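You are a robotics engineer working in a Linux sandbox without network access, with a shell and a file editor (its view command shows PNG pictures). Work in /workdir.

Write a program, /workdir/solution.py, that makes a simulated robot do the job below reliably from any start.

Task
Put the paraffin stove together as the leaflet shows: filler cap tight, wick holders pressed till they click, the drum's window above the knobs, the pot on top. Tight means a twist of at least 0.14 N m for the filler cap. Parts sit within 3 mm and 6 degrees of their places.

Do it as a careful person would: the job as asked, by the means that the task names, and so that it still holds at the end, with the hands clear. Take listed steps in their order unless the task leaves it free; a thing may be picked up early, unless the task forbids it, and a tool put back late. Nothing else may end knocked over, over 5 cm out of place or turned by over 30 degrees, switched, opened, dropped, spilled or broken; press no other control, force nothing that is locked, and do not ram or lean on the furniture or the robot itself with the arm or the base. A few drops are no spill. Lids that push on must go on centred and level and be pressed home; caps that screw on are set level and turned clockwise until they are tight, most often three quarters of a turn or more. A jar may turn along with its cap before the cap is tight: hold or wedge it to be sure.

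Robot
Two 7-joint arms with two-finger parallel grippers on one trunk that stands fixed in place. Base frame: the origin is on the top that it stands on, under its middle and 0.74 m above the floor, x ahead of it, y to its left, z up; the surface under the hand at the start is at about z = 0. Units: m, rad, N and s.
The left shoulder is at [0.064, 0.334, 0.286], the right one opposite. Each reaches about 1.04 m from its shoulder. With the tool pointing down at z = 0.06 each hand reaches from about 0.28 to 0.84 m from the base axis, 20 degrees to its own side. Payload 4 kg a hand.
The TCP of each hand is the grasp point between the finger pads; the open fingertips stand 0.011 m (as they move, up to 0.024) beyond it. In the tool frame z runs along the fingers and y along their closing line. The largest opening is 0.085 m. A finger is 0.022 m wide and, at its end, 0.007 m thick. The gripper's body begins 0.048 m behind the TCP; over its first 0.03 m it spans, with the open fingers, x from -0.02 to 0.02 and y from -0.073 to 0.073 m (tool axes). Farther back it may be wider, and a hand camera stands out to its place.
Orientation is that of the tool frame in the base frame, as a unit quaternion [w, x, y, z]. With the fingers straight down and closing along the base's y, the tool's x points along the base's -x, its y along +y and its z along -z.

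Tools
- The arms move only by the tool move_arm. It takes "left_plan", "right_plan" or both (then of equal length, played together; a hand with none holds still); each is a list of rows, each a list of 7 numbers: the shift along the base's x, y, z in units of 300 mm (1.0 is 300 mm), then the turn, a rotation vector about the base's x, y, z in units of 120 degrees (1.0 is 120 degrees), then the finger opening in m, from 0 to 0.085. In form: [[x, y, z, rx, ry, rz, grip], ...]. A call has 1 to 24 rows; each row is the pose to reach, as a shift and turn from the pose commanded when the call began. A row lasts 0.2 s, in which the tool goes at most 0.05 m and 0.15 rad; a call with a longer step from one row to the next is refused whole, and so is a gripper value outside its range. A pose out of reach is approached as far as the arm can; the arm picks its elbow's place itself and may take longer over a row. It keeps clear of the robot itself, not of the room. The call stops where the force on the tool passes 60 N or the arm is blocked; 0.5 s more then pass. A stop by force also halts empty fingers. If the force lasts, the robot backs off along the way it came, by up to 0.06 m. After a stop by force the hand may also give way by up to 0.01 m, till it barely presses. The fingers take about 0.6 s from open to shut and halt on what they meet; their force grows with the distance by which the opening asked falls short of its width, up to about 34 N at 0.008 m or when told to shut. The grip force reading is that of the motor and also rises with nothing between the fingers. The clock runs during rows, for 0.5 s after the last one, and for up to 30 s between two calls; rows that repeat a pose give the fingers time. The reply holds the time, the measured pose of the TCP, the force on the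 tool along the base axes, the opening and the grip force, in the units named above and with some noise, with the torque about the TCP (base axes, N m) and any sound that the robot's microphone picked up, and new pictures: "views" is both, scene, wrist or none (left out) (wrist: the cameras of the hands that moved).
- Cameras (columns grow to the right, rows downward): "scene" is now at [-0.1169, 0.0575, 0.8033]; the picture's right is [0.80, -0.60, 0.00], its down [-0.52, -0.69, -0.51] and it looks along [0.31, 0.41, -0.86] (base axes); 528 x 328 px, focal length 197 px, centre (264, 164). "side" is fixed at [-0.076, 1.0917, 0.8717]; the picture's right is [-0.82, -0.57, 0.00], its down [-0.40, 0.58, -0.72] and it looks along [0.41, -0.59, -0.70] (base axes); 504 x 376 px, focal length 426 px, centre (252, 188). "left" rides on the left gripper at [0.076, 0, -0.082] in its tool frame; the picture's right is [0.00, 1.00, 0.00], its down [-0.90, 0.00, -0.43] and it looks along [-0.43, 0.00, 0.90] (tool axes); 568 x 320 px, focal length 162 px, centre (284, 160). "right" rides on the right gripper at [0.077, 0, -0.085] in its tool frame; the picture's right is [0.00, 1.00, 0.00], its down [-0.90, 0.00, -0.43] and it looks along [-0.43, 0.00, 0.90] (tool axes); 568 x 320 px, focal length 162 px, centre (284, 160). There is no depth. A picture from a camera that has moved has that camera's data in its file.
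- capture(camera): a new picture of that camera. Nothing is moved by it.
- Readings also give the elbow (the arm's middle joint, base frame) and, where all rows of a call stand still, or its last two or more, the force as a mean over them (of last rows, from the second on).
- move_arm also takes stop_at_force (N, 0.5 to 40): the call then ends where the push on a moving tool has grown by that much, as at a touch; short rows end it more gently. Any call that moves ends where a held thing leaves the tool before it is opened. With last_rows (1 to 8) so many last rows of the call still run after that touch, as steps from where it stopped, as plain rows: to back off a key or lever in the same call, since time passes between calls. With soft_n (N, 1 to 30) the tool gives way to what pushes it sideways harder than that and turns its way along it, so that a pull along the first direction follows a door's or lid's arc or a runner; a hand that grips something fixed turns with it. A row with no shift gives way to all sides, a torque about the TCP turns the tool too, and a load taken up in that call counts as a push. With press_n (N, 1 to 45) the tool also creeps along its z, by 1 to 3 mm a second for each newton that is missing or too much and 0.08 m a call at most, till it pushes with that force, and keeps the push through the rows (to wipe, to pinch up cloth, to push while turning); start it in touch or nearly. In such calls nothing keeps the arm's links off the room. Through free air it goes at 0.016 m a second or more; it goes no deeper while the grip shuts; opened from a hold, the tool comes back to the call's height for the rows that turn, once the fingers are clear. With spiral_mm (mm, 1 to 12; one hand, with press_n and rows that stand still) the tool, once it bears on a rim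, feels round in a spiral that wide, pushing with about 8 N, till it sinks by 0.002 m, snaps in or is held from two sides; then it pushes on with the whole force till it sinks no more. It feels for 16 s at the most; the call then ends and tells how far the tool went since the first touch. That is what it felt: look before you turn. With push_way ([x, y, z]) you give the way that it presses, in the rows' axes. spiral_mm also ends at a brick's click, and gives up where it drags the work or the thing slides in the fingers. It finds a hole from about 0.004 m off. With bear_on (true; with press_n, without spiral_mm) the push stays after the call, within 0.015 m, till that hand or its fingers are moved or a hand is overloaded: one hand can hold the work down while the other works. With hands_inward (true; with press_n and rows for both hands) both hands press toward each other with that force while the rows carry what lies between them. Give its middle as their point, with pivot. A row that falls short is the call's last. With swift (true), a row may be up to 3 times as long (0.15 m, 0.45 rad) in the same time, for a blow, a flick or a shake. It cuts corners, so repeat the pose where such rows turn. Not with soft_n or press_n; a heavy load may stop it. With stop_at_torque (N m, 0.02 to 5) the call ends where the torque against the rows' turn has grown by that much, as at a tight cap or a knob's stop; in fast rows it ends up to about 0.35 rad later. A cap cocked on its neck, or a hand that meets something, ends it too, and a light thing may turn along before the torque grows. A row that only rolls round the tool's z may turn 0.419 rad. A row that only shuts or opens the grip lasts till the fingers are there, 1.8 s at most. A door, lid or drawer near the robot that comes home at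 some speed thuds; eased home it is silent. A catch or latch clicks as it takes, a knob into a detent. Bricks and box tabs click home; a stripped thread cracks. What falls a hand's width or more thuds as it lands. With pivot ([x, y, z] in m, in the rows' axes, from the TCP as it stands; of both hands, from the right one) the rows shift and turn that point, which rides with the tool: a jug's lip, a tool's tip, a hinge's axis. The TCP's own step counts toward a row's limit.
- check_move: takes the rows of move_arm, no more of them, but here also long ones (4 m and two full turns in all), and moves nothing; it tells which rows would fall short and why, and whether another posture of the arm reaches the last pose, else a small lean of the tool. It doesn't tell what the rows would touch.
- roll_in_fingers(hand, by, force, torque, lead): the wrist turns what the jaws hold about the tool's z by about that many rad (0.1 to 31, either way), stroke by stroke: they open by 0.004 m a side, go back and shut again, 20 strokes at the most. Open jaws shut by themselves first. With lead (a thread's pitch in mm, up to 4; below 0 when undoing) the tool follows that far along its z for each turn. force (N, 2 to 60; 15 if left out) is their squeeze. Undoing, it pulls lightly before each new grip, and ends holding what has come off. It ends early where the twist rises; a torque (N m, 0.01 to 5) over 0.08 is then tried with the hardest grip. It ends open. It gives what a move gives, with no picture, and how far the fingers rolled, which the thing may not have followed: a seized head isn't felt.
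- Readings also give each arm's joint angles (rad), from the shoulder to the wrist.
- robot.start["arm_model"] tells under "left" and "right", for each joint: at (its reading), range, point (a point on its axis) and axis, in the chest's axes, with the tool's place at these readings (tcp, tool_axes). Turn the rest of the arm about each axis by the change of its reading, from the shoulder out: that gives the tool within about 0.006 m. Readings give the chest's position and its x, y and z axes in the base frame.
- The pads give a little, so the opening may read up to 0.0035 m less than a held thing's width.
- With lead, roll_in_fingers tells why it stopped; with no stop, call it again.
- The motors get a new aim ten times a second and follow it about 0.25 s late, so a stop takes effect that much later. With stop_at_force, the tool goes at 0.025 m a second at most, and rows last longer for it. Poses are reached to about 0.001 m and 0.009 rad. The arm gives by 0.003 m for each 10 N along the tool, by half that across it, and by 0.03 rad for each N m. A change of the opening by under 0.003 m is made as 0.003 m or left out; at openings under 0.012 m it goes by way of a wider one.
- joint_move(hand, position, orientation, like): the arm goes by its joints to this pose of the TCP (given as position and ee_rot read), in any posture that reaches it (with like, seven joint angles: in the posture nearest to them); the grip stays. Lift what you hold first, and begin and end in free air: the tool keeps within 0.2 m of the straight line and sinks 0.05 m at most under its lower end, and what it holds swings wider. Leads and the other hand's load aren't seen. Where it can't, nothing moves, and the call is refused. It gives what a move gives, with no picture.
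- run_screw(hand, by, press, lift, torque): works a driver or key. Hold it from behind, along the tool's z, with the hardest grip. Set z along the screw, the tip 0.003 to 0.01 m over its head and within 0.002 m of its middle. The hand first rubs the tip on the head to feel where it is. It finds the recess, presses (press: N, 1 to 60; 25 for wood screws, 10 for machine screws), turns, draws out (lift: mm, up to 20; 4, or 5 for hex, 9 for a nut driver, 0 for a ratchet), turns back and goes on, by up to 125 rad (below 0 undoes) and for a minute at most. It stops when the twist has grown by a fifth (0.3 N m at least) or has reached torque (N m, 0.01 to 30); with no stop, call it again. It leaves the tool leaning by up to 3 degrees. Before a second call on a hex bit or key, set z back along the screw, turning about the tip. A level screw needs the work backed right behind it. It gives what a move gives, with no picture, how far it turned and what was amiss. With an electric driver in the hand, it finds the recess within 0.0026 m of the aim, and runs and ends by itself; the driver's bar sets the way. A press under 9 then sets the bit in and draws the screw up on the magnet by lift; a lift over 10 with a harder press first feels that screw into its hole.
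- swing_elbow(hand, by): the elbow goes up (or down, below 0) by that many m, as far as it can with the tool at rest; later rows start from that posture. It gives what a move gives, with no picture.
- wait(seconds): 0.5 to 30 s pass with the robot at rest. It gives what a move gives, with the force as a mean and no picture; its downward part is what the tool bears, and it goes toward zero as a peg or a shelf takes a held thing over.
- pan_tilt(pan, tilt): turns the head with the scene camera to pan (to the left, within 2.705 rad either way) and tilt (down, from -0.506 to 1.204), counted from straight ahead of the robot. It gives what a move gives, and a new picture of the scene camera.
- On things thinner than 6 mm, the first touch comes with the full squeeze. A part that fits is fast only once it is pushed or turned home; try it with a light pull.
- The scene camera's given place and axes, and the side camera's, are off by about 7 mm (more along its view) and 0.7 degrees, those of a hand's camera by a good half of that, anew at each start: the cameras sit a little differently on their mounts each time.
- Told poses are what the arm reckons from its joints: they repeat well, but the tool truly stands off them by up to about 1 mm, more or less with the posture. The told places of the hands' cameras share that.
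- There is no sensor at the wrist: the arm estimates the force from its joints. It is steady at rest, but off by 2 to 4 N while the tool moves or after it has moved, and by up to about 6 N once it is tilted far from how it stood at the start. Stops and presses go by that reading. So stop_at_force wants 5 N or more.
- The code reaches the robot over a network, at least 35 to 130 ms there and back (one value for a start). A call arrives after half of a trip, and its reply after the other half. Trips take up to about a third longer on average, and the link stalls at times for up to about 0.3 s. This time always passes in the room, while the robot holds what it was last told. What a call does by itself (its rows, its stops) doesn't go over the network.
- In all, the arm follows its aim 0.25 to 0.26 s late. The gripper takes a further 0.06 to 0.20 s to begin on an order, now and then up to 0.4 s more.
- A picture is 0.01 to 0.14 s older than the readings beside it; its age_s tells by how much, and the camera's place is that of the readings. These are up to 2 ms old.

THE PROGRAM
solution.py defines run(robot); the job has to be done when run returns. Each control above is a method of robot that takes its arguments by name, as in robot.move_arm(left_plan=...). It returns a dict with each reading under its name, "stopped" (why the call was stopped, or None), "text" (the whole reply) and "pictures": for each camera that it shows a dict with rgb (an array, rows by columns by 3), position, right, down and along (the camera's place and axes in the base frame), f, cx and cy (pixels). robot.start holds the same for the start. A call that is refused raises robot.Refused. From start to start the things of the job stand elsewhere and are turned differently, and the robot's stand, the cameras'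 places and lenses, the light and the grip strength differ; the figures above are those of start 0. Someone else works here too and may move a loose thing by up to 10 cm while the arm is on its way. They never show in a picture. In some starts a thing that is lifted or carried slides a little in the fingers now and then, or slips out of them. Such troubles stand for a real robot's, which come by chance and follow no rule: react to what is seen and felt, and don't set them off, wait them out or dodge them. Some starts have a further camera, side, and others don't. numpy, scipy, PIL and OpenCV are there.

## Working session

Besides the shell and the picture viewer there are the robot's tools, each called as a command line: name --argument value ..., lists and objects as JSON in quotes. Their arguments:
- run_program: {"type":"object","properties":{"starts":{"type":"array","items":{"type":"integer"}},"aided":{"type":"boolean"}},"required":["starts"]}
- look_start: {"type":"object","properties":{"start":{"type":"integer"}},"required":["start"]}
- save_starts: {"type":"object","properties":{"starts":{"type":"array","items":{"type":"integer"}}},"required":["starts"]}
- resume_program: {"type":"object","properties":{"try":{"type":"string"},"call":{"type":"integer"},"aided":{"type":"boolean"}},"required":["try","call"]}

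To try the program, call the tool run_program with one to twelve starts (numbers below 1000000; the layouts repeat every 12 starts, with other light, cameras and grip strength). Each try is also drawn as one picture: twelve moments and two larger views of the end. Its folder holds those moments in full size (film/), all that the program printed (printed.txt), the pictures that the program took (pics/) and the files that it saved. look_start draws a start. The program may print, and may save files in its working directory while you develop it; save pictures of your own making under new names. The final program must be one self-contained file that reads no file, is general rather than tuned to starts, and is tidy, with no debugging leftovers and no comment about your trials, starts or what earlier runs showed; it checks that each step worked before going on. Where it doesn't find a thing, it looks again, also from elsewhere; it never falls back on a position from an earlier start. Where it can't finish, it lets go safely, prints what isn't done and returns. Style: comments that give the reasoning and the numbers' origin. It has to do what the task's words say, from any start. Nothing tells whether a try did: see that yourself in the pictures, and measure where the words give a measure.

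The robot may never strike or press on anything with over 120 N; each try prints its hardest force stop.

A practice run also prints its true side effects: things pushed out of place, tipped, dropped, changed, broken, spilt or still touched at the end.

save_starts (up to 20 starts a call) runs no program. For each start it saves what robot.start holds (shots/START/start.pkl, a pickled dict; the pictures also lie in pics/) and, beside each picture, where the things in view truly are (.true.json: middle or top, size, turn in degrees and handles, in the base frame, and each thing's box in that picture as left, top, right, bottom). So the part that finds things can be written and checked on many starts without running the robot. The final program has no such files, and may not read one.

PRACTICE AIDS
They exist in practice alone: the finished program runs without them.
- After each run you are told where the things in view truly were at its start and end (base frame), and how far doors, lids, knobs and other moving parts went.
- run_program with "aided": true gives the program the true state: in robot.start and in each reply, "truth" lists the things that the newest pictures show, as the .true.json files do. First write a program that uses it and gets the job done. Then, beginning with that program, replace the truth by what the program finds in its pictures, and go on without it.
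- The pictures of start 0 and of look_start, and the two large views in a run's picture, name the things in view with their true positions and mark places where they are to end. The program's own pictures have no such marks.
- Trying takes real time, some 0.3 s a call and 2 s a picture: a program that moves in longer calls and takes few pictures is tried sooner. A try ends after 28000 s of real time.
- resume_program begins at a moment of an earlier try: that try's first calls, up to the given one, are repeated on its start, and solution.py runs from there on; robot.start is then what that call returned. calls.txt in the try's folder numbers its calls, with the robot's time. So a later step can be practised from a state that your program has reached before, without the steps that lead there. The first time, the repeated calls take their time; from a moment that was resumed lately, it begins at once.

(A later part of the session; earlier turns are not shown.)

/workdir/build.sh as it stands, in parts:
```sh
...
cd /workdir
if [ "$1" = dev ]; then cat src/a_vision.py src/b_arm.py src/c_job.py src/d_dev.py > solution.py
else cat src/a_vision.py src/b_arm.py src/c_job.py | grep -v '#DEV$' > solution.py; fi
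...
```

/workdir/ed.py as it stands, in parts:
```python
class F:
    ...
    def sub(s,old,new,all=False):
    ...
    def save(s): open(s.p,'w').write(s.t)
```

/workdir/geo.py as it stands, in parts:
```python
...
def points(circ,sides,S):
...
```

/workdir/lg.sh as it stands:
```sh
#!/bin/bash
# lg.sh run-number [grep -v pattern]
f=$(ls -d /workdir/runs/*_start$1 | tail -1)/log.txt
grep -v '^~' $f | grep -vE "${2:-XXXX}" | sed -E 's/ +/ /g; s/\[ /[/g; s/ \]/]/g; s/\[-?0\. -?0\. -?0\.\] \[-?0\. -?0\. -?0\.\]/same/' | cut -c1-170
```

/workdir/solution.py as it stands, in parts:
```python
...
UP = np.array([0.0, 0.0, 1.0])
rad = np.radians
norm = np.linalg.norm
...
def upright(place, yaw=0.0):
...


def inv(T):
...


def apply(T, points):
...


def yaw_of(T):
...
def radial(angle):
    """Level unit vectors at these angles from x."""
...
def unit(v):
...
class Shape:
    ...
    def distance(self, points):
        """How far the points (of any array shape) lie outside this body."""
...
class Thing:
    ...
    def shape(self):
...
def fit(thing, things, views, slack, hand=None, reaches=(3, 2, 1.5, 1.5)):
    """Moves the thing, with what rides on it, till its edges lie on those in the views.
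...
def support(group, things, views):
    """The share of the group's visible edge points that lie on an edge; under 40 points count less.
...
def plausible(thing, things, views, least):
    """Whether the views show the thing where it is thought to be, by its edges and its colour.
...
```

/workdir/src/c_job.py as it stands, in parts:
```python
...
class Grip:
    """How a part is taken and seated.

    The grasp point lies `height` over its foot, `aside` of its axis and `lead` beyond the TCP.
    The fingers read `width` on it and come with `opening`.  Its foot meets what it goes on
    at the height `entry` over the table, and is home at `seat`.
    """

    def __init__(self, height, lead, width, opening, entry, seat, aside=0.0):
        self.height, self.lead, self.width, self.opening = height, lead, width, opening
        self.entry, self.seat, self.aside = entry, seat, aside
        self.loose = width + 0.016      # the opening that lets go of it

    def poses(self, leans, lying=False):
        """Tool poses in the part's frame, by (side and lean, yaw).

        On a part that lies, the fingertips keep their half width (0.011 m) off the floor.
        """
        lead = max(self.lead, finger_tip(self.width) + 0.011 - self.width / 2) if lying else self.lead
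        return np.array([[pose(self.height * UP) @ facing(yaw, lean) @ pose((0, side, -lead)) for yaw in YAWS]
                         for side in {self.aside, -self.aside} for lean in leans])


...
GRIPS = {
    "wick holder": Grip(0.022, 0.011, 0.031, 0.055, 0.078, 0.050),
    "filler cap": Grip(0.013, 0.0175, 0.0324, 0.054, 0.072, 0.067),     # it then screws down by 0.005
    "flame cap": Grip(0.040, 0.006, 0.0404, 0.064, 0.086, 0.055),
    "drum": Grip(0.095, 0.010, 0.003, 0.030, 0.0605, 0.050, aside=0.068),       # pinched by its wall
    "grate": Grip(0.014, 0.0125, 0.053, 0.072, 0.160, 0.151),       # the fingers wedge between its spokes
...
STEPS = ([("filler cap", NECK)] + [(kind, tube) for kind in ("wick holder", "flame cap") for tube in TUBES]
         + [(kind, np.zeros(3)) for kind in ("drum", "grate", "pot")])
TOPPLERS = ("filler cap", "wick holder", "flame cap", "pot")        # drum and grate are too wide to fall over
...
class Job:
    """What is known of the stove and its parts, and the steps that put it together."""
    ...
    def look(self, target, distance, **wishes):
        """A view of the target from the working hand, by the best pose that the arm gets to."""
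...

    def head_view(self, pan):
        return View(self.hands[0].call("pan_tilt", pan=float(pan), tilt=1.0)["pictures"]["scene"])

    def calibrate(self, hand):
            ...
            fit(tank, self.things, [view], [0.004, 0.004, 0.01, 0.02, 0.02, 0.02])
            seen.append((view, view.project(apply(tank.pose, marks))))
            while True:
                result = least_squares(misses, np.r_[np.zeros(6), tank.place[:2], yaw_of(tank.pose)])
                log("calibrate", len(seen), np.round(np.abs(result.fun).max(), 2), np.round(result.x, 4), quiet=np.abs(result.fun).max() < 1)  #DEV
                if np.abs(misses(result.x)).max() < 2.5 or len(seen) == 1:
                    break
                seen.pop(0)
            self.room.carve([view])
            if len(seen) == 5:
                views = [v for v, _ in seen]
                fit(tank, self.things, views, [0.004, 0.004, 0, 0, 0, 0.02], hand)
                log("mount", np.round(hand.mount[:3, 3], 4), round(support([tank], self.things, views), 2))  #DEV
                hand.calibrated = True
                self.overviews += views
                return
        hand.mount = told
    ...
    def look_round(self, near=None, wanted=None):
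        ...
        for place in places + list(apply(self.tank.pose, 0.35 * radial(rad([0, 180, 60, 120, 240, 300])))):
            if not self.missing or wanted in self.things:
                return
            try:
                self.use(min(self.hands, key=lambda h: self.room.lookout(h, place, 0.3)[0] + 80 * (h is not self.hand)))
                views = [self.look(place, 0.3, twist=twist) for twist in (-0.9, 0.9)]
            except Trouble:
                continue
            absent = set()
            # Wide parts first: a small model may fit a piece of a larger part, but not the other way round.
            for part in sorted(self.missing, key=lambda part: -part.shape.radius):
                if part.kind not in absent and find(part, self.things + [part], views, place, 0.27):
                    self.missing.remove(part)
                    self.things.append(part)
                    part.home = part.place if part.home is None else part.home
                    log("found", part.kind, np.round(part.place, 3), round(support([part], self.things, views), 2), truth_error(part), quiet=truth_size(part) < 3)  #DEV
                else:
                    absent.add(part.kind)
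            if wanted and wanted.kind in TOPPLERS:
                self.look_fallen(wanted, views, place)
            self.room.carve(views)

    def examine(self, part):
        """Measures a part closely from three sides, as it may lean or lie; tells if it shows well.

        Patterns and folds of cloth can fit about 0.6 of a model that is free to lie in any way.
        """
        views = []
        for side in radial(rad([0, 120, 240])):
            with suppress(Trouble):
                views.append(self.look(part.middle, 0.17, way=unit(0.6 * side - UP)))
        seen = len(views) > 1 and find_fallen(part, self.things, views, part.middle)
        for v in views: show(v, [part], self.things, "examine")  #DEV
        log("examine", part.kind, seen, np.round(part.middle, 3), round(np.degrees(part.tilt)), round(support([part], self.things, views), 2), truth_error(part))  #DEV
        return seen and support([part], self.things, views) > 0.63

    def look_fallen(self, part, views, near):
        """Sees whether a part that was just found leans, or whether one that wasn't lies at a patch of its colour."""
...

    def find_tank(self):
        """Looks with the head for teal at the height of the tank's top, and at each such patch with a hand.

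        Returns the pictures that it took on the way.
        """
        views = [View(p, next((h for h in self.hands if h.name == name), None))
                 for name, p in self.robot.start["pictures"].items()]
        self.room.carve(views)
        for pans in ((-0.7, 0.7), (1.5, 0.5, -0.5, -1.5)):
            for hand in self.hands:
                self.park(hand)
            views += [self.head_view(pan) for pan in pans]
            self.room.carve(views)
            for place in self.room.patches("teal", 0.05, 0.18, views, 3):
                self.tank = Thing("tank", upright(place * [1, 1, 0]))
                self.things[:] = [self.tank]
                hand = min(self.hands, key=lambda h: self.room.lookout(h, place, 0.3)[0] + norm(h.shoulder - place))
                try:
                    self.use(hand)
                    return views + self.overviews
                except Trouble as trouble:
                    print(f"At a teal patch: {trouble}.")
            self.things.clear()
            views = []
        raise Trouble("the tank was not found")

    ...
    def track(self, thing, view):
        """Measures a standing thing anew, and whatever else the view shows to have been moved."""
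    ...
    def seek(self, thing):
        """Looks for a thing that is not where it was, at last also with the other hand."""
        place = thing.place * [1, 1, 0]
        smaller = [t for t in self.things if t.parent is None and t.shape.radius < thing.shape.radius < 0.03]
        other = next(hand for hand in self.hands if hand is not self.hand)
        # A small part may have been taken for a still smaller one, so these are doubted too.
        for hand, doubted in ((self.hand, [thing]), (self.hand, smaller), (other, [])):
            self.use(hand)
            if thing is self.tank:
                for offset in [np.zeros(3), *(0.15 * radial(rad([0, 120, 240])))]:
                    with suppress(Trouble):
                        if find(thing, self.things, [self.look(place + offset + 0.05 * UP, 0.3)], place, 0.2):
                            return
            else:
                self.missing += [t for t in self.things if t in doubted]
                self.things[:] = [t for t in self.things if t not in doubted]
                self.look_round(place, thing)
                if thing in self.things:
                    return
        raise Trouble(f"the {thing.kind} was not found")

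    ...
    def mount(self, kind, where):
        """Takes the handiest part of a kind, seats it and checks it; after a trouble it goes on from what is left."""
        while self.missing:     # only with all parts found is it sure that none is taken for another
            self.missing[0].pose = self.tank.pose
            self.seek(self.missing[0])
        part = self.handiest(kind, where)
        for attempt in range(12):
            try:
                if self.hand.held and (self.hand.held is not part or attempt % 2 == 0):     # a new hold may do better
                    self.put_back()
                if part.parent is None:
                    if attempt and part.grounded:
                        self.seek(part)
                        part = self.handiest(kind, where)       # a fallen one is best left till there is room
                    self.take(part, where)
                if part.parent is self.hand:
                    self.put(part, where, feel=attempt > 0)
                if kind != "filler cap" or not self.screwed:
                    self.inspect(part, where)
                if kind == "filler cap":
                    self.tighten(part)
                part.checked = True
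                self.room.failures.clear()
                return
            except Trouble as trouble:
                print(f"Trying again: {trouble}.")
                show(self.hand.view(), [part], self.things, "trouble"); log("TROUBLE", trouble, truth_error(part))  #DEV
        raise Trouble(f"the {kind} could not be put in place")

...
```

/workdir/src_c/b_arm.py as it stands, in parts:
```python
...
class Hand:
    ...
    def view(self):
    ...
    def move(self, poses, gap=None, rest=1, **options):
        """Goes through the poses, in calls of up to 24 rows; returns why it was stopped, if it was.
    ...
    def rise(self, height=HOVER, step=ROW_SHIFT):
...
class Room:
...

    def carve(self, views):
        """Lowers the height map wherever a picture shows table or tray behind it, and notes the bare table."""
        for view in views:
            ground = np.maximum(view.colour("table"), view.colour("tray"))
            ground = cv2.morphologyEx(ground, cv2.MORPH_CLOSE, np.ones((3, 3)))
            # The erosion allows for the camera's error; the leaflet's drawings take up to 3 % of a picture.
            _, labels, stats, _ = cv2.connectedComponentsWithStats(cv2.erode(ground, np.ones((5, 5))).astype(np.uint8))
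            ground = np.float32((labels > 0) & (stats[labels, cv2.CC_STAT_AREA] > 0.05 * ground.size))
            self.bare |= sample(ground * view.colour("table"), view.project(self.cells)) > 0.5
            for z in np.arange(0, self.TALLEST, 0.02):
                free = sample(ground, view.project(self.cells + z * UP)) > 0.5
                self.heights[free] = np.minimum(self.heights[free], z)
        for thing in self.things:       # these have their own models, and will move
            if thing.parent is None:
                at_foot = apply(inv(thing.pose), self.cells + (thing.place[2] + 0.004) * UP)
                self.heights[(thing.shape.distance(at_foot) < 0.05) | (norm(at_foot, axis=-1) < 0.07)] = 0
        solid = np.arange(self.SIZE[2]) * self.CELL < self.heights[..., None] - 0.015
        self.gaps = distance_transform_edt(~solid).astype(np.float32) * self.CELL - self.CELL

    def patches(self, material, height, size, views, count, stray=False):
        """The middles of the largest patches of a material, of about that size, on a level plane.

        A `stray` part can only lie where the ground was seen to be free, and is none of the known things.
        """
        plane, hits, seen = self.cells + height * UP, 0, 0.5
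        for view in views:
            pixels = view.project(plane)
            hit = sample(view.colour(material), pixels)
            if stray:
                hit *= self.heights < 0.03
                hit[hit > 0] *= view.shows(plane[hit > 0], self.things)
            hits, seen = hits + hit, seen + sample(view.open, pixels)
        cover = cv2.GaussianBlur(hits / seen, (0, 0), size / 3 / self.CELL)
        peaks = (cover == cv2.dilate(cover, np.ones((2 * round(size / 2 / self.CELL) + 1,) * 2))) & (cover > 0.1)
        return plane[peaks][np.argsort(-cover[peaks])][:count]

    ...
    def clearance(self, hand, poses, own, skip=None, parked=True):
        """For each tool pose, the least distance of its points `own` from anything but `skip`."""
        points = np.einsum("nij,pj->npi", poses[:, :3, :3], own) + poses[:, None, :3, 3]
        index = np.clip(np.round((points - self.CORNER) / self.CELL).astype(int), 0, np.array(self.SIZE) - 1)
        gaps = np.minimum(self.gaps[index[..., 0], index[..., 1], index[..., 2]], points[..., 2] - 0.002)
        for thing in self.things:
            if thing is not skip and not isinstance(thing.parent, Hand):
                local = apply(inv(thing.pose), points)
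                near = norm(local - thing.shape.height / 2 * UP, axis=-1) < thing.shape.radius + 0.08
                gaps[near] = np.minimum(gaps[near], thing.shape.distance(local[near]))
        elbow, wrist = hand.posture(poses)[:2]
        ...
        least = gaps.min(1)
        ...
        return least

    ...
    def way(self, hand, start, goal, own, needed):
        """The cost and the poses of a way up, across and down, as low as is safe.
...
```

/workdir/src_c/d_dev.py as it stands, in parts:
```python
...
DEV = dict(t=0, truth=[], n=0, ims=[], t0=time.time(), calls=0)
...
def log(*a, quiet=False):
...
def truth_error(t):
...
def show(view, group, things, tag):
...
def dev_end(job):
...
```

```bash
cd /workdir; python3 - <<'E'
from ed import F
f=F('b_arm.py')
f.sub('''    def carve(self, views):
        """Lowers the height map wherever a picture shows table or tray behind it, and notes the bare table."""
''','''    def carve(self, views, new=()):
        """Lowers the height map wherever a picture shows table or tray behind it, and notes the bare table.

        Things that are `new` are taken off the map, as they have their own models and will move.  One that is
        found again is not: were it a drawing on the leaflet, that would open a way into the leaflet.
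        """
''')
f.sub('''        for thing in self.things:       # these have their own models, and will move
            if thing.parent is None:
                at_foot = apply(inv(thing.pose), self.cells + (thing.place[2] + 0.004) * UP)
                self.heights[(thing.shape.distance(at_foot) < 0.05) | (norm(at_foot, axis=-1) < 0.07)] = 0
''','''        for thing in new:
            at_foot = apply(inv(thing.pose), self.cells + (thing.place[2] + 0.004) * UP)
            self.heights[(thing.shape.distance(at_foot) < 0.05) | (norm(at_foot, axis=-1) < 0.07)] = 0
''')
f.sub('''    def patches(self, material''','''    def cell(self, points):
        """The map's indices for points."""
        index = np.clip(np.round((points - self.CORNER) / self.CELL).astype(int), 0, np.array(self.SIZE) - 1)
        return tuple(np.moveaxis(index, -1, 0))

    def patches(self, material''')
f.sub('''        index = np.clip(np.round((points - self.CORNER) / self.CELL).astype(int), 0, np.array(self.SIZE) - 1)
        gaps = np.minimum(self.gaps[index[..., 0], index[..., 1], index[..., 2]], points[..., 2] - 0.002)
''','''        gaps = np.minimum(self.gaps[self.cell(points)], points[..., 2] - 0.002)
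''')
f.save()
f=F('c_job.py')
f.sub("self.room.carve([view])","self.room.carve([view], [tank])")
f.sub("            absent = set()\n","            absent, new = set(), []\n")
f.sub('''                    part.home = part.place if part.home is None else part.home
''','''                    if part.home is None:
                        part.home = part.place
                        new.append(part)
''')
f.sub('''                self.look_fallen(wanted, views, place)
            self.room.carve(views)
''','''                self.look_fallen(wanted, views, place)
''')
f.sub('''            if wanted and wanted.kind in TOPPLERS:
''','''            self.room.carve(views, new)
            if wanted and wanted.kind in TOPPLERS:
''')
f.sub('''        Patterns and folds of cloth can fit about 0.6 of a model that is free to lie in any way.
        """
        views = []
        for side in radial(rad([0, 120, 240])):
            with suppress(Trouble):
                views.append(self.look(part.middle, 0.17, way=unit(0.6 * side - UP)))
''','''        Patterns and folds of cloth can fit about 0.6 of a model that is free to lie in any way.  The
        leaflet's drawings can fit better still, but they lie where the ground was never seen to be free.
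        """
        views = self.look_about(part.middle, 0.17)
''')
f.sub('''        return seen and support([part], self.things, views) > 0.63
''','''        free = self.room.heights[self.room.cell(part.middle)[:2]] < 0.03
        return seen and free and support([part], self.things, views) > 0.63
''')
f.sub('''    def head_view(self, pan):''','''    def look_about(self, target, distance):
        """Views of the target from three sides, 30 degrees off the vertical, as far as the hand gets there."""
        views = []
        for side in radial(rad([0, 120, 240])):
            with suppress(Trouble):
                views.append(self.look(target, distance, way=unit(0.6 * side - UP)))
        return views

    def head_view(self, pan):''')
f.sub('''    def find_tank(self):''','''    def look_on_stove(self, part):
        """Sees whether a part that was lost over the stove has come down on its seat."""
        kind, where = STEPS[sum(thing.checked for thing in self.things)]
        kept, seat = part.pose, self.seat(part.kind, where)
        if kind != part.kind or norm((kept - seat)[:2, 3]) > 0.15:
            return False
        part.pose = upright(seat[:3, 3] + GRIPS[kind].proud * UP, yaw_of(kept))
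        views = self.look_about(part.middle, 0.17 + part.shape.radius)
        things = [thing for thing in self.things if thing is not part] + [part]
        if views and self.track(self.tank, views[-1]):
            fit(part, things, views, [0.003, 0.003, 0.003, 0, 0, 0.03 * part.turns])
            log("on stove", part.kind, np.round(1000 * (part.pose - seat)[:3, 3], 1), round(support([part], things, views), 2), truth_error(part))  #DEV
            for v in views: show(v, [part], things, "onstove")  #DEV
            if plausible(part, things, views, 0.5):
                self.things[:], self.missing = things, [thing for thing in self.missing if thing is not part]
                return True
        part.pose = kept
        return False

    def find_tank(self):''')
f.sub('''        """Looks for a thing that is not where it was, at last also with the other hand."""
        place = thing.place * [1, 1, 0]
''','''        """Looks for a thing that is not where it was, at last also with the other hand."""
        if thing.home is not None and self.look_on_stove(thing):
            return
        place = thing.place * [1, 1, 0]
''')
f.sub('''    at the height `entry` over the table, and is home at `seat`.
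    """

    def __init__(self, height, lead, width, opening, entry, seat, aside=0.0):
        self.height, self.lead, self.width, self.opening = height, lead, width, opening
        self.entry, self.seat, self.aside = entry, seat, aside
''','''    at the height `entry` over the table, and is home at `seat`; unpressed it stands `proud` of that.
    """

    def __init__(self, height, lead, width, opening, entry, seat, aside=0.0, proud=0.0):
        self.height, self.lead, self.width, self.opening = height, lead, width, opening
        self.entry, self.seat, self.aside, self.proud = entry, seat, aside, proud
''')
f.sub('Grip(0.022, 0.011, 0.031, 0.055, 0.078, 0.050)','Grip(0.022, 0.011, 0.031, 0.055, 0.078, 0.050, proud=0.009)')
f.sub('''        for attempt in range(12):
            try:
''','''        for attempt in range(12):
            lost = part in self.missing
            try:
''')
f.sub('''                    if attempt and part.grounded:
''','''                    if lost or attempt and part.grounded:
''')
f.sub('''            except Trouble as trouble:
                print(f"Trying again: {trouble}.")
''','''            except Trouble as trouble:
                if lost and part in self.missing:       # two whole searches were in vain
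                    raise
                print(f"Trying again: {trouble}.")
''')
f.save()
E
cat > x_slip.py <<'E'

import random
# lets each part fall from over the stove: once from low, then from high till it misses its seat (at most twice)
PLANS = {}
_fh = follow_held
def follow_held(part, things, view, pads):
    _fh(part, things, view, pads)
    hand, grip = part.parent, GRIPS[part.kind]
    job = DEV["job"]
    if "first" not in DEV:
        DEV["first"] = int(10000 * abs(job.tank.place[1])) % 6
    order = ["filler cap", "wick holder", "flame cap", "drum", "grate", "pot"]
    step = sum(t.checked for t in things)
    if step not in PLANS:
        PLANS[step] = ["low"] if order.index(part.kind) < DEV["first"] else ["low", "high"]
    phase = "low" if part.place[2] < grip.entry + 0.012 else "high"
    if PLANS[step] and PLANS[step][0] == phase:
        PLANS[step].pop(0)
        seat = job.seat(part.kind, STEPS[step][1])
        off = np.round(1000 * (part.pose - seat)[:3, 3], 1)
        hand.held = None
        hand.grip(grip.width + 0.006)
        hand.move([hand.pose], rest=3)
        if phase == "low": hand.rise(0.03)
        hand.view()
        L = [x for x in DEV["truth"] if x["name"].endswith(part.kind)]
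        log("DROP", step, part.kind, phase, "off", off, [(np.round(1000 * apply(inv(seat), np.array(x["centre"]))).tolist(), x["tilt"]) for x in L if norm(np.array(x["centre"]) - seat[:3, 3]) < 0.25])
        hand.held = part
        hand.grip(0.0)
        log("still held", hand.gap)
_los = Job.look_on_stove
def los(job, part):
    ok = _los(job, part)
    log("LOS", ok)
    if not ok:
        dev_end(job)
        raise KeyboardInterrupt
    return ok
Job.look_on_stove = los
_init = Job.__init__
def init(job, robot):
    _init(job, robot); DEV["job"] = job
Job.__init__ = init
_run = run
def run(robot):
    try: _run(robot)
    except KeyboardInterrupt: pass
E
./build.sh dev; cat x_slip.py >> solution.py; python3 -m py_compile solution.py
```

```text
2108 solution.py
```

run_program --starts '[0,1,2,4,5,6,8,9,10,12]' --aided true

```text
start 0: the program ran to its end; ended at 421 s after 238 calls; force stops 0; side effects: none; picture: runs/043_start0/film.png
truly, at the start (base frame, m): stove tank middle [0.342, 0.464, 0.039], turned -102.0 degrees; flame cap middle [0.311, 0.225, 0.034], turned -93.0 degrees; flame cap middle [0.307, 0.156, 0.034], turned -93.0 degrees; flame cap middle [0.303, 0.086, 0.034], turned -93.0 degrees; stove drum middle [0.426, 0.844, 0.061], turned -38.0 degrees; pot grate middle [0.291, 0.737, 0.017], turned -88.0 degrees; stone dizi pot middle [0.405, 0.108, 0.06], turned -93.0 degrees; wick holder middle [0.236, 0.229, 0.024], turned -93.0 degrees; wick holder middle [0.232, 0.16, 0.024], turned -93.0 degrees; wick holder middle [0.229, 0.09, 0.024], turned -93.0 degrees; filler cap middle [0.26, 0.031, 0.017], turned -93.0 degrees; right stove tray middle [0.361, 0.129, 0.007], turned -93.0 degrees; yellow t-shirt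 middle [0.201, -0.159, 0.033], its own corners (two of the hem, then the upper outer ends) [[0.137, -0.154, 0.001], [0.175, -0.164, 0.001], [0.226, -0.252, 0.001], [0.151, -0.08, 0.001]], the middle of its top edge [0.298, -0.175, 0.002], 22% lying open; stove leaflet middle [0.662, 0.355, 0.133], turned -89.0 degrees
truly, at the end (base frame, m): stove tank middle [0.341, 0.462, 0.039], turned -103.0 degrees; flame cap middle [0.311, 0.225, 0.034], turned -93.0 degrees; flame cap middle [0.307, 0.156, 0.034], turned -93.0 degrees; flame cap middle [0.303, 0.086, 0.034], turned -93.0 degrees; stove drum middle [0.426, 0.844, 0.061], turned -38.0 degrees; pot grate middle [0.291, 0.737, 0.017], turned -88.0 degrees; stone dizi pot middle [0.405, 0.108, 0.06], turned -93.0 degrees; wick holder middle [0.236, 0.229, 0.024], turned -93.0 degrees; wick holder middle [0.392, 0.485, 0.068], turned -60.0 degrees; wick holder middle [0.344, 0.528, 0.086], turned 2.0 degrees; filler cap middle [0.328, 0.37, 0.073], turned 152.0 degrees; left stove tray middle [0.38, 0.79, 0.007], turned -88.0 degrees; stove leaflet middle [0.662, 0.355, 0.133], turned -89.0 degrees; folded red t-shirt middle [0.151, -0.54, 0.01], turned -91.0 degrees; right stove tray middle [0.361, 0.129, 0.007], turned -93.0 degrees
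Trying again: the filler cap slipped out of the fingers.
Trying again: the wick holder slipped out of the fingers.
Trying again: the wick holder slipped out of the fingers.

start 1: the program ran to its end; ended at 348 s after 190 calls; force stops 0; side effects: none; picture: runs/043_start1/film.png
truly, at the start (base frame, m): stove tank middle [0.307, 0.464, 0.039], turned -95.0 degrees; flame cap middle [0.301, 0.219, 0.034], turned -89.0 degrees; flame cap middle [0.302, 0.149, 0.034], turned -89.0 degrees; flame cap middle [0.303, 0.079, 0.034], turned -89.0 degrees; stove drum middle [0.392, 0.842, 0.061], turned -33.0 degrees; pot grate middle [0.268, 0.723, 0.017], turned -83.0 degrees; stone dizi pot middle [0.403, 0.108, 0.06], turned -89.0 degrees; wick holder middle [0.226, 0.218, 0.024], turned -89.0 degrees; wick holder middle [0.227, 0.148, 0.024], turned -89.0 degrees; wick holder middle [0.228, 0.078, 0.024], turned -89.0 degrees; filler cap middle [0.264, 0.021, 0.017], turned -89.0 degrees; stove leaflet middle [0.66, 0.4, 0.133], turned -91.0 degrees; right stove tray middle [0.358, 0.126, 0.007], turned -89.0 degrees; left stove tray middle [0.351, 0.785, 0.007], turned -83.0 degrees; yellow t-shirt middle [0.201, -0.159, 0.033], its own corners (two of the hem, then the upper outer ends) [[0.137, -0.154, 0.001], [0.175, -0.164, 0.001], [0.226, -0.252, 0.001], [0.151, -0.08, 0.001]], the middle of its top edge [0.298, -0.175, 0.002], 22% lying open
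truly, at the end (base frame, m): stove tank middle [0.306, 0.462, 0.039], turned -95.0 degrees; flame cap middle [0.301, 0.219, 0.034], turned -89.0 degrees; flame cap middle [0.302, 0.149, 0.034], turned -89.0 degrees; flame cap middle [0.303, 0.079, 0.034], turned -89.0 degrees; stove drum middle [0.392, 0.842, 0.061], turned -33.0 degrees; pot grate middle [0.268, 0.723, 0.017], turned -83.0 degrees; stone dizi pot middle [0.403, 0.108, 0.06], turned -89.0 degrees; wick holder middle [0.226, 0.218, 0.024], turned -89.0 degrees; wick holder middle [0.354, 0.492, 0.086], turned -53.0 degrees; wick holder middle [0.228, 0.078, 0.024], turned -89.0 degrees; filler cap middle [0.306, 0.369, 0.073], turned 157.0 degrees; stove leaflet middle [0.66, 0.4, 0.133], turned -91.0 degrees; left stove tray middle [0.351, 0.785, 0.007], turned -83.0 degrees; right stove tray middle [0.358, 0.126, 0.007], turned -89.0 degrees; folded red t-shirt middle [0.151, -0.54, 0.01], turned -91.0 degrees
Trying again: the filler cap slipped out of the fingers.
Trying again: the wick holder slipped out of the fingers.

start 2: the program ran to its end; ended at 353 s after 206 calls; force stops 0; side effects: none; picture: runs/043_start2/film.png
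truly, at the start (base frame, m): stove tank middle [0.266, 0.004, 0.039], turned -106.0 degrees; flame cap middle [0.273, -0.226, 0.034], turned -92.0 degrees; flame cap middle [0.27, -0.295, 0.034], turned -92.0 degrees; flame cap middle [0.268, -0.365, 0.034], turned -92.0 degrees; stove drum middle [0.378, 0.405, 0.061], turned -44.0 degrees; pot grate middle [0.232, 0.313, 0.017], turned -94.0 degrees; stone dizi pot middle [0.369, -0.341, 0.06], turned -92.0 degrees; wick holder middle [0.198, -0.223, 0.024], turned -92.0 degrees; wick holder middle [0.196, -0.293, 0.024], turned -92.0 degrees; wick holder middle [0.193, -0.362, 0.024], turned -92.0 degrees; filler cap middle [0.226, -0.421, 0.017], turned -92.0 degrees; stove leaflet middle [0.629, -0.036, 0.133], turned -90.0 degrees; right stove tray middle [0.325, -0.32, 0.007], turned -92.0 degrees; yellow t-shirt middle [0.152, -0.609, 0.033], its own corners (two of the hem, then the upper outer ends) [[0.087, -0.604, 0.001], [0.125, -0.613, 0.001], [0.176, -0.702, 0.001], [0.102, -0.53, 0.001]], the middle of its top edge [0.248, -0.625, 0.002], 22% lying open
truly, at the end (base frame, m): stove tank middle [0.265, 0.002, 0.039], turned -107.0 degrees; flame cap middle [0.273, -0.226, 0.034], turned -92.0 degrees; flame cap middle [0.27, -0.295, 0.034], turned -92.0 degrees; flame cap middle [0.268, -0.365, 0.034], turned -92.0 degrees; stove drum middle [0.378, 0.405, 0.061], turned -44.0 degrees; pot grate middle [0.232, 0.313, 0.017], turned -94.0 degrees; stone dizi pot middle [0.369, -0.341, 0.06], turned -92.0 degrees; wick holder middle [0.317, 0.021, 0.086], turned -123.0 degrees; wick holder middle [0.196, -0.293, 0.024], turned -92.0 degrees; wick holder middle [0.193, -0.362, 0.024], turned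 -92.0 degrees; filler cap middle [0.245, -0.089, 0.073], turned -179.0 degrees; stove leaflet middle [0.629, -0.036, 0.133], turned -90.0 degrees; right stove tray middle [0.325, -0.32, 0.007], turned -92.0 degrees; left stove tray middle [0.326, 0.357, 0.007], turned -94.0 degrees
Trying again: the filler cap slipped out of the fingers.
Trying again: the wick holder slipped out of the fingers.

start 4: the program ran to its end; ended at 310 s after 175 calls; force stops 0; side effects: none; picture: runs/043_start4/film.png
truly, at the start (base frame, m): stove tank middle [0.51, 0.004, 0.039], turned 169.0 degrees; flame cap middle [0.294, 0.035, 0.034], turned -179.0 degrees; flame cap middle [0.224, 0.034, 0.034], turned -179.0 degrees; flame cap middle [0.155, 0.032, 0.034], turned -179.0 degrees; stove drum middle [0.884, -0.12, 0.061], turned -143.0 degrees; pot grate middle [0.814, 0.038, 0.017], turned 167.0 degrees; stone dizi pot middle [0.185, -0.067, 0.06], turned -179.0 degrees; wick holder middle [0.293, 0.11, 0.024], turned -179.0 degrees; wick holder middle [0.223, 0.108, 0.024], turned -179.0 degrees; wick holder middle [0.153, 0.107, 0.024], turned -179.0 degrees; filler cap middle [0.096, 0.071, 0.017], turned -179.0 degrees; stove leaflet middle [0.41, -0.328, 0.133], turned -180.0 degrees; right stove tray middle [0.202, -0.022, 0.007], turned -179.0 degrees
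truly, at the end (base frame, m): stove tank middle [0.508, 0.006, 0.039], turned 169.0 degrees; flame cap middle [0.294, 0.035, 0.034], turned -179.0 degrees; flame cap middle [0.224, 0.034, 0.034], turned -179.0 degrees; flame cap middle [0.155, 0.032, 0.034], turned -179.0 degrees; stove drum middle [0.884, -0.12, 0.061], turned -143.0 degrees; pot grate middle [0.814, 0.038, 0.017], turned 167.0 degrees; stone dizi pot middle [0.185, -0.067, 0.06], turned -179.0 degrees; wick holder middle [0.531, -0.045, 0.086], turned -162.0 degrees; wick holder middle [0.223, 0.108, 0.024], turned -179.0 degrees; wick holder middle [0.153, 0.107, 0.024], turned -179.0 degrees; filler cap middle [0.416, 0.016, 0.073], turned 29.0 degrees; stove leaflet middle [0.41, -0.328, 0.133], turned -180.0 degrees; left stove tray middle [0.844, -0.062, 0.007], turned 167.0 degrees; right stove tray middle [0.202, -0.022, 0.007], turned -179.0 degrees
Trying again: the filler cap slipped out of the fingers.
Trying again: the wick holder slipped out of the fingers.

start 5: the program ran to its end; ended at 326 s after 180 calls; force stops 0; side effects: none; picture: runs/043_start5/film.png
truly, at the start (base frame, m): stove tank middle [0.31, 0.429, 0.039], turned -92.0 degrees; flame cap middle [0.302, 0.175, 0.034], turned -93.0 degrees; flame cap middle [0.297, 0.105, 0.034], turned -93.0 degrees; flame cap middle [0.293, 0.035, 0.034], turned -93.0 degrees; stove drum middle [0.409, 0.788, 0.061], turned -36.0 degrees; pot grate middle [0.278, 0.676, 0.017], turned -86.0 degrees; stone dizi pot middle [0.395, 0.057, 0.06], turned -93.0 degrees; wick holder middle [0.227, 0.179, 0.024], turned -93.0 degrees; wick holder middle [0.223, 0.109, 0.024], turned -93.0 degrees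; wick holder middle [0.218, 0.04, 0.024], turned -93.0 degrees; filler cap middle [0.25, -0.02, 0.017], turned -93.0 degrees; right stove tray middle [0.351, 0.079, 0.007], turned -93.0 degrees; left stove tray middle [0.364, 0.733, 0.007], turned -86.0 degrees; stove leaflet middle [0.659, 0.352, 0.133], turned -88.0 degrees; yellow t-shirt middle [0.201, -0.209, 0.033], its own corners (two of the hem, then the upper outer ends) [[0.137, -0.204, 0.001], [0.175, -0.214, 0.001], [0.226, -0.302, 0.001], [0.151, -0.13, 0.001]], the middle of its top edge [0.298, -0.225, 0.002], 22% lying open
truly, at the end (base frame, m): stove tank middle [0.309, 0.428, 0.039], turned -93.0 degrees; flame cap middle [0.302, 0.175, 0.034], turned -93.0 degrees; flame cap middle [0.297, 0.105, 0.034], turned -93.0 degrees; flame cap middle [0.293, 0.035, 0.034], turned -93.0 degrees; stove drum middle [0.409, 0.788, 0.061], turned -36.0 degrees; pot grate middle [0.278, 0.676, 0.017], turned -86.0 degrees; stone dizi pot middle [0.395, 0.057, 0.06], turned -93.0 degrees; wick holder middle [0.355, 0.459, 0.086], turned -56.0 degrees; wick holder middle [0.223, 0.109, 0.024], turned -93.0 degrees; wick holder middle [0.218, 0.04, 0.024], turned -93.0 degrees; filler cap middle [0.312, 0.335, 0.073], turned 146.0 degrees; left stove tray middle [0.364, 0.733, 0.007], turned -86.0 degrees; stove leaflet middle [0.659, 0.352, 0.133], turned -88.0 degrees; right stove tray middle [0.351, 0.079, 0.007], turned -93.0 degrees
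Trying again: the filler cap slipped out of the fingers.
Trying again: the wick holder slipped out of the fingers.

start 6: the program ran to its end; ended at 125 s after 63 calls; force stops 0; side effects: none; picture: runs/043_start6/film.png
truly, at the start (base frame, m): stove tank middle [0.301, 0.457, 0.039], turned -80.0 degrees; flame cap middle [0.307, 0.218, 0.034], turned -87.0 degrees; flame cap middle [0.311, 0.148, 0.034], turned -87.0 degrees; flame cap middle [0.314, 0.078, 0.034], turned -87.0 degrees; stove drum middle [0.453, 0.824, 0.061], turned -43.0 degrees; pot grate middle [0.311, 0.727, 0.017], turned -93.0 degrees; stone dizi pot middle [0.413, 0.111, 0.06], turned -87.0 degrees; wick holder middle [0.232, 0.214, 0.024], turned -87.0 degrees; wick holder middle [0.236, 0.144, 0.024], turned -87.0 degrees; wick holder middle [0.239, 0.075, 0.024], turned -87.0 degrees; filler cap middle [0.277, 0.019, 0.017], turned -87.0 degrees; left stove tray middle [0.403, 0.774, 0.007], turned -93.0 degrees; right stove tray middle [0.367, 0.128, 0.007], turned -87.0 degrees; stove leaflet middle [0.666, 0.396, 0.133], turned -91.0 degrees; yellow t-shirt middle [0.201, -0.159, 0.033], its own corners (two of the hem, then the upper outer ends) [[0.137, -0.154, 0.001], [0.175, -0.164, 0.001], [0.226, -0.252, 0.001], [0.151, -0.08, 0.001]], the middle of its top edge [0.298, -0.175, 0.002], 22% lying open
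truly, at the end (base frame, m): stove tank middle [0.301, 0.457, 0.039], turned -80.0 degrees; flame cap middle [0.307, 0.218, 0.034], turned -87.0 degrees; flame cap middle [0.311, 0.148, 0.034], turned -87.0 degrees; flame cap middle [0.314, 0.078, 0.034], turned -87.0 degrees; stove drum middle [0.453, 0.824, 0.061], turned -43.0 degrees; pot grate middle [0.311, 0.727, 0.017], turned -93.0 degrees; stone dizi pot middle [0.413, 0.111, 0.06], turned -87.0 degrees; wick holder middle [0.232, 0.214, 0.024], turned -87.0 degrees; wick holder middle [0.236, 0.144, 0.024], turned -87.0 degrees; wick holder middle [0.239, 0.075, 0.024], turned -87.0 degrees; filler cap middle [0.342, 0.286, 0.016], turned -137.0 degrees; right stove tray middle [0.367, 0.128, 0.007], turned -87.0 degrees; stove leaflet middle [0.666, 0.396, 0.133], turned -91.0 degrees; folded red t-shirt middle [0.151, -0.54, 0.01], turned -91.0 degrees
Trying again: the filler cap slipped out of the fingers.

start 8: the program ran to its end; ended at 349 s after 181 calls; force stops 0; side effects: none; picture: runs/043_start8/film.png
truly, at the start (base frame, m): stove tank middle [0.359, 0.449, 0.039], turned -83.0 degrees; flame cap middle [0.309, 0.223, 0.034], turned -96.0 degrees; flame cap middle [0.302, 0.154, 0.034], turned -96.0 degrees; flame cap middle [0.295, 0.084, 0.034], turned -96.0 degrees; stove drum middle [0.403, 0.867, 0.061], turned -28.0 degrees; pot grate middle [0.291, 0.737, 0.017], turned -78.0 degrees; stone dizi pot middle [0.397, 0.102, 0.06], turned -96.0 degrees; wick holder middle [0.234, 0.23, 0.024], turned -96.0 degrees; wick holder middle [0.227, 0.161, 0.024], turned -96.0 degrees; wick holder middle [0.22, 0.091, 0.024], turned -96.0 degrees; filler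 cap middle [0.25, 0.031, 0.017], turned -96.0 degrees; right stove tray middle [0.354, 0.125, 0.007], turned -96.0 degrees; yellow t-shirt middle [0.202, -0.159, 0.033], its own corners (two of the hem, then the upper outer ends) [[0.137, -0.154, 0.001], [0.175, -0.163, 0.001], [0.226, -0.252, 0.001], [0.152, -0.08, 0.001]], the middle of its top edge [0.298, -0.175, 0.002], 22% lying open; left stove tray middle [0.368, 0.806, 0.007], turned -78.0 degrees; stove leaflet middle [0.673, 0.355, 0.133], turned -89.0 degrees
truly, at the end (base frame, m): stove tank middle [0.358, 0.447, 0.039], turned -83.0 degrees; flame cap middle [0.309, 0.223, 0.034], turned -96.0 degrees; flame cap middle [0.302, 0.154, 0.034], turned -96.0 degrees; flame cap middle [0.295, 0.084, 0.034], turned -96.0 degrees; stove drum middle [0.403, 0.867, 0.061], turned -28.0 degrees; pot grate middle [0.291, 0.737, 0.017], turned -78.0 degrees; stone dizi pot middle [0.397, 0.102, 0.06], turned -96.0 degrees; wick holder middle [0.234, 0.23, 0.024], turned -96.0 degrees; wick holder middle [0.399, 0.485, 0.086], turned -50.0 degrees; wick holder middle [0.22, 0.091, 0.024], turned -96.0 degrees; filler cap middle [0.376, 0.356, 0.073], turned 146.0 degrees; stove leaflet middle [0.673, 0.355, 0.133], turned -89.0 degrees; left stove tray middle [0.368, 0.806, 0.007], turned -78.0 degrees; right stove tray middle [0.354, 0.125, 0.007], turned -96.0 degrees; folded red t-shirt middle [0.151, -0.54, 0.01], turned -91.0 degrees
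Trying again: the filler cap slipped out of the fingers.
Trying again: the wick holder slipped out of the fingers.

start 9: the program ran to its end; ended at 375 s after 205 calls; force stops 0; side effects: none; picture: runs/043_start9/film.png
truly, at the start (base frame, m): stove tank middle [0.342, 0.458, 0.039], turned -86.0 degrees; flame cap middle [0.31, 0.228, 0.034], turned -93.0 degrees; flame cap middle [0.306, 0.158, 0.034], turned -93.0 degrees; flame cap middle [0.302, 0.089, 0.034], turned -93.0 degrees; stove drum middle [0.407, 0.821, 0.061], turned -41.0 degrees; pot grate middle [0.267, 0.72, 0.017], turned -91.0 degrees; stone dizi pot middle [0.404, 0.111, 0.06], turned -93.0 degrees; wick holder middle [0.235, 0.232, 0.024], turned -93.0 degrees; wick holder middle [0.231, 0.162, 0.024], turned -93.0 degrees; wick holder middle [0.228, 0.092, 0.024], turned -93.0 degrees; filler cap middle [0.259, 0.033, 0.017], turned -93.0 degrees; right stove tray middle [0.36, 0.132, 0.007], turned -93.0 degrees; yellow t-shirt middle [0.201, -0.159, 0.033], its own corners (two of the hem, then the upper outer ends) [[0.137, -0.154, 0.001], [0.175, -0.164, 0.001], [0.226, -0.252, 0.001], [0.151, -0.08, 0.001]], the middle of its top edge [0.298, -0.175, 0.002], 22% lying open; stove leaflet middle [0.676, 0.413, 0.133], turned -93.0 degrees
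truly, at the end (base frame, m): stove tank middle [0.34, 0.452, 0.039], turned -87.0 degrees; flame cap middle [0.31, 0.228, 0.034], turned -93.0 degrees; flame cap middle [0.306, 0.158, 0.034], turned -93.0 degrees; flame cap middle [0.302, 0.089, 0.034], turned -93.0 degrees; stove drum middle [0.407, 0.821, 0.061], turned -41.0 degrees; pot grate middle [0.267, 0.72, 0.017], turned -91.0 degrees; stone dizi pot middle [0.404, 0.111, 0.06], turned -93.0 degrees; wick holder middle [0.235, 0.232, 0.024], turned -93.0 degrees; wick holder middle [0.383, 0.487, 0.086], turned -49.0 degrees; wick holder middle [0.228, 0.092, 0.024], turned -93.0 degrees; filler cap middle [0.353, 0.36, 0.073], turned 148.0 degrees; stove leaflet middle [0.676, 0.413, 0.133], turned -93.0 degrees; left stove tray middle [0.358, 0.769, 0.007], turned -91.0 degrees; right stove tray middle [0.36, 0.132, 0.007], turned -93.0 degrees; folded red t-shirt middle [0.151, -0.54, 0.01], turned -91.0 degrees
Trying again: the filler cap slipped out of the fingers.
Trying again: the filler cap slipped out of the fingers.
Trying again: the wick holder slipped out of the fingers.

start 10: the program ran to its end; ended at 395 s after 237 calls; force stops 0; side effects: none; picture: runs/043_start10/film.png
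truly, at the start (base frame, m): stove tank middle [0.241, 0.466, 0.039], turned -94.0 degrees; flame cap middle [0.254, 0.218, 0.034], turned -89.0 degrees; flame cap middle [0.255, 0.149, 0.034], turned -89.0 degrees; flame cap middle [0.256, 0.079, 0.034], turned -89.0 degrees; stove drum middle [0.357, 0.849, 0.061], turned -47.0 degrees; pot grate middle [0.208, 0.762, 0.017], turned -97.0 degrees; stone dizi pot middle [0.356, 0.108, 0.06], turned -89.0 degrees; wick holder middle [0.179, 0.217, 0.024], turned -89.0 degrees; wick holder middle [0.18, 0.148, 0.024], turned -89.0 degrees; wick holder middle [0.181, 0.078, 0.024], turned -89.0 degrees; filler cap middle [0.217, 0.021, 0.017], turned -89.0 degrees; right stove tray middle [0.31, 0.126, 0.007], turned -89.0 degrees; stove leaflet middle [0.632, 0.4, 0.133], turned -92.0 degrees; yellow t-shirt middle [0.151, -0.159, 0.033], its own corners (two of the hem, then the upper outer ends) [[0.087, -0.154, 0.001], [0.125, -0.164, 0.001], [0.176, -0.252, 0.001], [0.101, -0.08, 0.001]], the middle of its top edge [0.248, -0.175, 0.002], 22% lying open; left stove tray middle [0.304, 0.802, 0.007], turned -97.0 degrees
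truly, at the end (base frame, m): stove tank middle [0.24, 0.464, 0.039], turned -94.0 degrees; flame cap middle [0.254, 0.218, 0.034], turned -89.0 degrees; flame cap middle [0.255, 0.149, 0.034], turned -89.0 degrees; flame cap middle [0.256, 0.079, 0.034], turned -89.0 degrees; stove drum middle [0.357, 0.849, 0.061], turned -47.0 degrees; pot grate middle [0.208, 0.762, 0.017], turned -97.0 degrees; stone dizi pot middle [0.356, 0.108, 0.06], turned -89.0 degrees; wick holder middle [0.179, 0.217, 0.024], turned -89.0 degrees; wick holder middle [0.18, 0.148, 0.024], turned -89.0 degrees; wick holder middle [0.288, 0.493, 0.086], turned 33.0 degrees; filler cap middle [0.241, 0.37, 0.073], turned 164.0 degrees; left stove tray middle [0.304, 0.802, 0.007], turned -97.0 degrees; stove leaflet middle [0.632, 0.4, 0.133], turned -92.0 degrees; right stove tray middle [0.31, 0.126, 0.007], turned -89.0 degrees; folded red t-shirt middle [0.101, -0.54, 0.01], turned -91.0 degrees
Trying again: the filler cap slipped out of the fingers.
Trying again: the wick holder slipped out of the fingers.

start 12: the program ran to its end; ended at 171 s after 92 calls; force stops 0; side effects: none; picture: runs/043_start12/film.png
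truly, at the start (base frame, m): stove tank middle [0.342, 0.464, 0.039], turned -102.0 degrees; flame cap middle [0.311, 0.225, 0.034], turned -93.0 degrees; flame cap middle [0.307, 0.156, 0.034], turned -93.0 degrees; flame cap middle [0.303, 0.086, 0.034], turned -93.0 degrees; stove drum middle [0.426, 0.844, 0.061], turned -38.0 degrees; pot grate middle [0.291, 0.737, 0.017], turned -88.0 degrees; stone dizi pot middle [0.405, 0.108, 0.06], turned -93.0 degrees; wick holder middle [0.236, 0.229, 0.024], turned -93.0 degrees; wick holder middle [0.232, 0.16, 0.024], turned -93.0 degrees; wick holder middle [0.229, 0.09, 0.024], turned -93.0 degrees; filler cap middle [0.26, 0.031, 0.017], turned -93.0 degrees; stove leaflet middle [0.662, 0.355, 0.133], turned -89.0 degrees; right stove tray middle [0.361, 0.129, 0.007], turned -93.0 degrees; yellow t-shirt middle [0.201, -0.159, 0.033], its own corners (two of the hem, then the upper outer ends) [[0.137, -0.154, 0.001], [0.175, -0.164, 0.001], [0.226, -0.252, 0.001], [0.151, -0.08, 0.001]], the middle of its top edge [0.298, -0.175, 0.002], 22% lying open; left stove tray middle [0.38, 0.79, 0.007], turned -88.0 degrees
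truly, at the end (base frame, m): stove tank middle [0.34, 0.463, 0.039], turned -103.0 degrees; flame cap middle [0.311, 0.225, 0.034], turned -93.0 degrees; flame cap middle [0.307, 0.156, 0.034], turned -93.0 degrees; flame cap middle [0.303, 0.086, 0.034], turned -93.0 degrees; stove drum middle [0.426, 0.844, 0.061], turned -38.0 degrees; pot grate middle [0.291, 0.737, 0.017], turned -88.0 degrees; stone dizi pot middle [0.405, 0.108, 0.06], turned -93.0 degrees; wick holder middle [0.236, 0.229, 0.024], turned -93.0 degrees; wick holder middle [0.232, 0.16, 0.024], turned -93.0 degrees; wick holder middle [0.229, 0.09, 0.024], turned -93.0 degrees; filler cap middle [0.384, 0.401, 0.061], turned -131.0 degrees; right stove tray middle [0.361, 0.129, 0.007], turned -93.0 degrees; stove leaflet middle [0.662, 0.355, 0.133], turned -89.0 degrees; folded red t-shirt middle [0.151, -0.54, 0.01], turned -91.0 degrees
Trying again: the filler cap slipped out of the fingers.
Trying again: the filler cap slipped out of the fingers.
```

```bash
cd /workdir; for s in 0 1 2 4 5 6 8 9 10 12; do echo "== $s"; ./lg.sh $s | grep -E "DROP|on stove|LOS|still"; done | cut -c1-150; grep -h "down wick" runs/04[03]_*/log.txt | head -5
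```

```text
== 0
 109.6 c57 DROP 0 filler cap low off [0.4 -0.5 10.7] [([0.0, -0.0, 11.0], 0)]
 131.5 c67 on stove filler cap [0. 0.1 0.7] 0.74 T[0.4 0.3 0.2]
 131.5 c67 LOS True
 306.6 c173 DROP 1 wick holder low off [-0.4 -0. 33.7] [([1.0, -2.0, 36.0], 5)]
 329.3 c183 on stove wick holder [-1.7 -1.3 17.1] 0.61 T[0. -1. -0.9] tilt 5
 329.3 c183 LOS True
 401.3 c229 DROP 2 wick holder low off [0. -0. 34.3] [([32.0, 56.0, 18.0], 0), ([0.0, -0.0, 36.0], 1)]
 420.6 c238 on stove wick holder [0.3 0.1 11.8] 0.37 T[0.4 0.2 -6.2] tilt 1
 420.6 c238 LOS False
== 1
 102.0 c50 DROP 0 filler cap low off [-0.8 0.2 10.8] [([-0.0, -0.0, 11.0], 0)]
 123.2 c60 on stove filler cap [-0.8 -0. 0.7] 0.65 T[-0.5 -0.4 0.2]
 123.2 c60 LOS True
 324.1 c179 DROP 1 wick holder low off [0.5 0.1 33.6] [([-1.0, 1.0, 36.0], 3)]
 347.8 c190 on stove wick holder [2.1 -0.2 13.1] 0.26 T[1.3 -0.6 -4.9] tilt 3
 347.8 c190 LOS False
== 2
 105.0 c56 DROP 0 filler cap low off [-0.5 -0.3 11.3] [([0.0, -0.0, 11.0], 0)]
 127.3 c66 on stove filler cap [-0.6 -0.2 0.7] 0.64 T[-0.1 -0. 0.2]
 127.3 c66 LOS True
 327.0 c194 DROP 1 wick holder low off [0.3 0.1 34.4] [([-1.0, 0.0, 36.0], 1)]
 353.2 c206 on stove wick holder [-0.1 -0.3 12.] 0.27 T[-0.4 -1. -6.] tilt 1
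 353.2 c206 LOS False
== 4
 98.7 c49 DROP 0 filler cap low off [-0.4 0. 10.8] [([0.0, -1.0, 11.0], 0)]
 112.2 c57 on stove filler cap [0.2 0.6 1.2] 0.67 T[0.2 -0.3 0.7]
 112.2 c57 LOS True
 295.3 c167 DROP 1 wick holder low off [0.1 0.7 34.] [([0.0, 0.0, 36.0], 4)]
 310.2 c175 on stove wick holder [-5.2 -7.9 10.1] 0.39 T[-5.1 -7.6 -7.9] tilt 4
 310.2 c175 LOS False
== 5
 99.8 c51 DROP 0 filler cap low off [0.2 -0.1 10.9] [([-0.0, 0.0, 11.0], 0)]
 117.8 c60 on stove filler cap [0.3 -0.5 0.3] 0.72 T[-0.2 -0.8 -0.2]
 117.8 c60 LOS True
 302.9 c169 DROP 1 wick holder low off [0.6 -0.1 33.6] [([-0.0, 0.0, 36.0], 2)]
 326.2 c180 on stove wick holder [0.8 0.3 12.7] 0.33 T[0.7 0. -5.3] tilt 2
 326.2 c180 LOS False
== 6
 103.3 c53 DROP 0 filler cap low off [0.4 -0.4 10.7] [([82.0, -1.0, -51.0], 90)]
 125.2 c63 on stove filler cap [-0.6 0.5 -1.7] 0.22 T[-15.7 80.9 59.8] tilt 90
 125.2 c63 LOS False
== 8
 106.8 c51 DROP 0 filler cap low off [0.4 -0.1 11.3] [([0.0, -0.0, 11.0], 0)]
 129.7 c61 on stove filler cap [-0.6 -0.3 0.9] 0.65 T[-0.3 0.1 0.4]
 129.7 c61 LOS True
 324.2 c170 DROP 1 wick holder low off [0. -0. 34.2] [([1.0, 2.0, 36.0], 3)]
 348.3 c181 on stove wick holder [2.1 -0.4 12.4] 0.32 T[0.6 -0.1 -5.6] tilt 3
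 348.3 c181 LOS False
== 9
 108.5 c51 DROP 0 filler cap low off [-0. 0.3 11.] [([-1.0, 1.0, 11.0], 0)]
 131.6 c62 on stove filler cap [0.4 0.6 1.5] 0.64 T[-0.7 -0.2 1.]
 131.6 c62 LOS True
 164.4 c81 on stove filler cap [-2.7 -3. 1.5] 0.63 T[-0.7 -0.3 1.]
 164.4 c81 LOS True
 351.6 c194 DROP 1 wick holder low off [-0.1 -1.2 34.7] [([-1.0, 1.0, 36.0], 3)]
 375.0 c205 on stove wick holder [1.9 -0.1 13.4] 0.27 T[0.8 -0.7 -4.6] tilt 3
 375.0 c205 LOS False
== 10
 113.9 c56 DROP 0 filler cap low off [0.1 0.1 11.4] [([0.0, -1.0, 11.0], 0)]
 133.8 c66 on stove filler cap [-0.2 -0.6 0.2] 0.69 T[0.5 -0.6 -0.3]
 133.8 c66 LOS True
 370.3 c225 DROP 1 wick holder low off [0.1 -0. 33.9] [([0.0, 0.0, 36.0], 4)]
 395.0 c237 on stove wick holder [1.8 -0.4 12.4] 0.37 T[1.6 -0.1 -5.6] tilt 4
 395.0 c237 LOS False
== 12
 109.6 c55 DROP 0 filler cap low off [0.2 -0.3 10.7] [([1.0, 0.0, 11.0], 0)]
 132.5 c66 on stove filler cap [-0.3 -0.5 0.6] 0.76 T[-0.2 0.3 0.1]
 132.5 c66 LOS True
 149.1 c81 DROP 0 filler cap high off [0.5 0.7 45.1] [([-41.0, 47.0, -6.0], 180)]
 170.9 c92 on stove filler cap [-2.1 -0.6 -1.6] 0.24 T[-56.3 -30.1 14.9] tilt 180
 170.9 c92 LOS False
~ 604.5 c281 down wick holder left 9.2 off [-0.3  0.3]
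~ 643.3 c304 down wick holder left 6.3 off [ 0.2 -0.7]
~1160.9 c494 down wick holder left 9.5 off [0.6 0.1]
~ 641.3 c300 down wick holder left 8.3 off [-1.1  0.4]
~ 690.0 c328 down wick holder left 8.8 off [ 0.3 -0.5]
```

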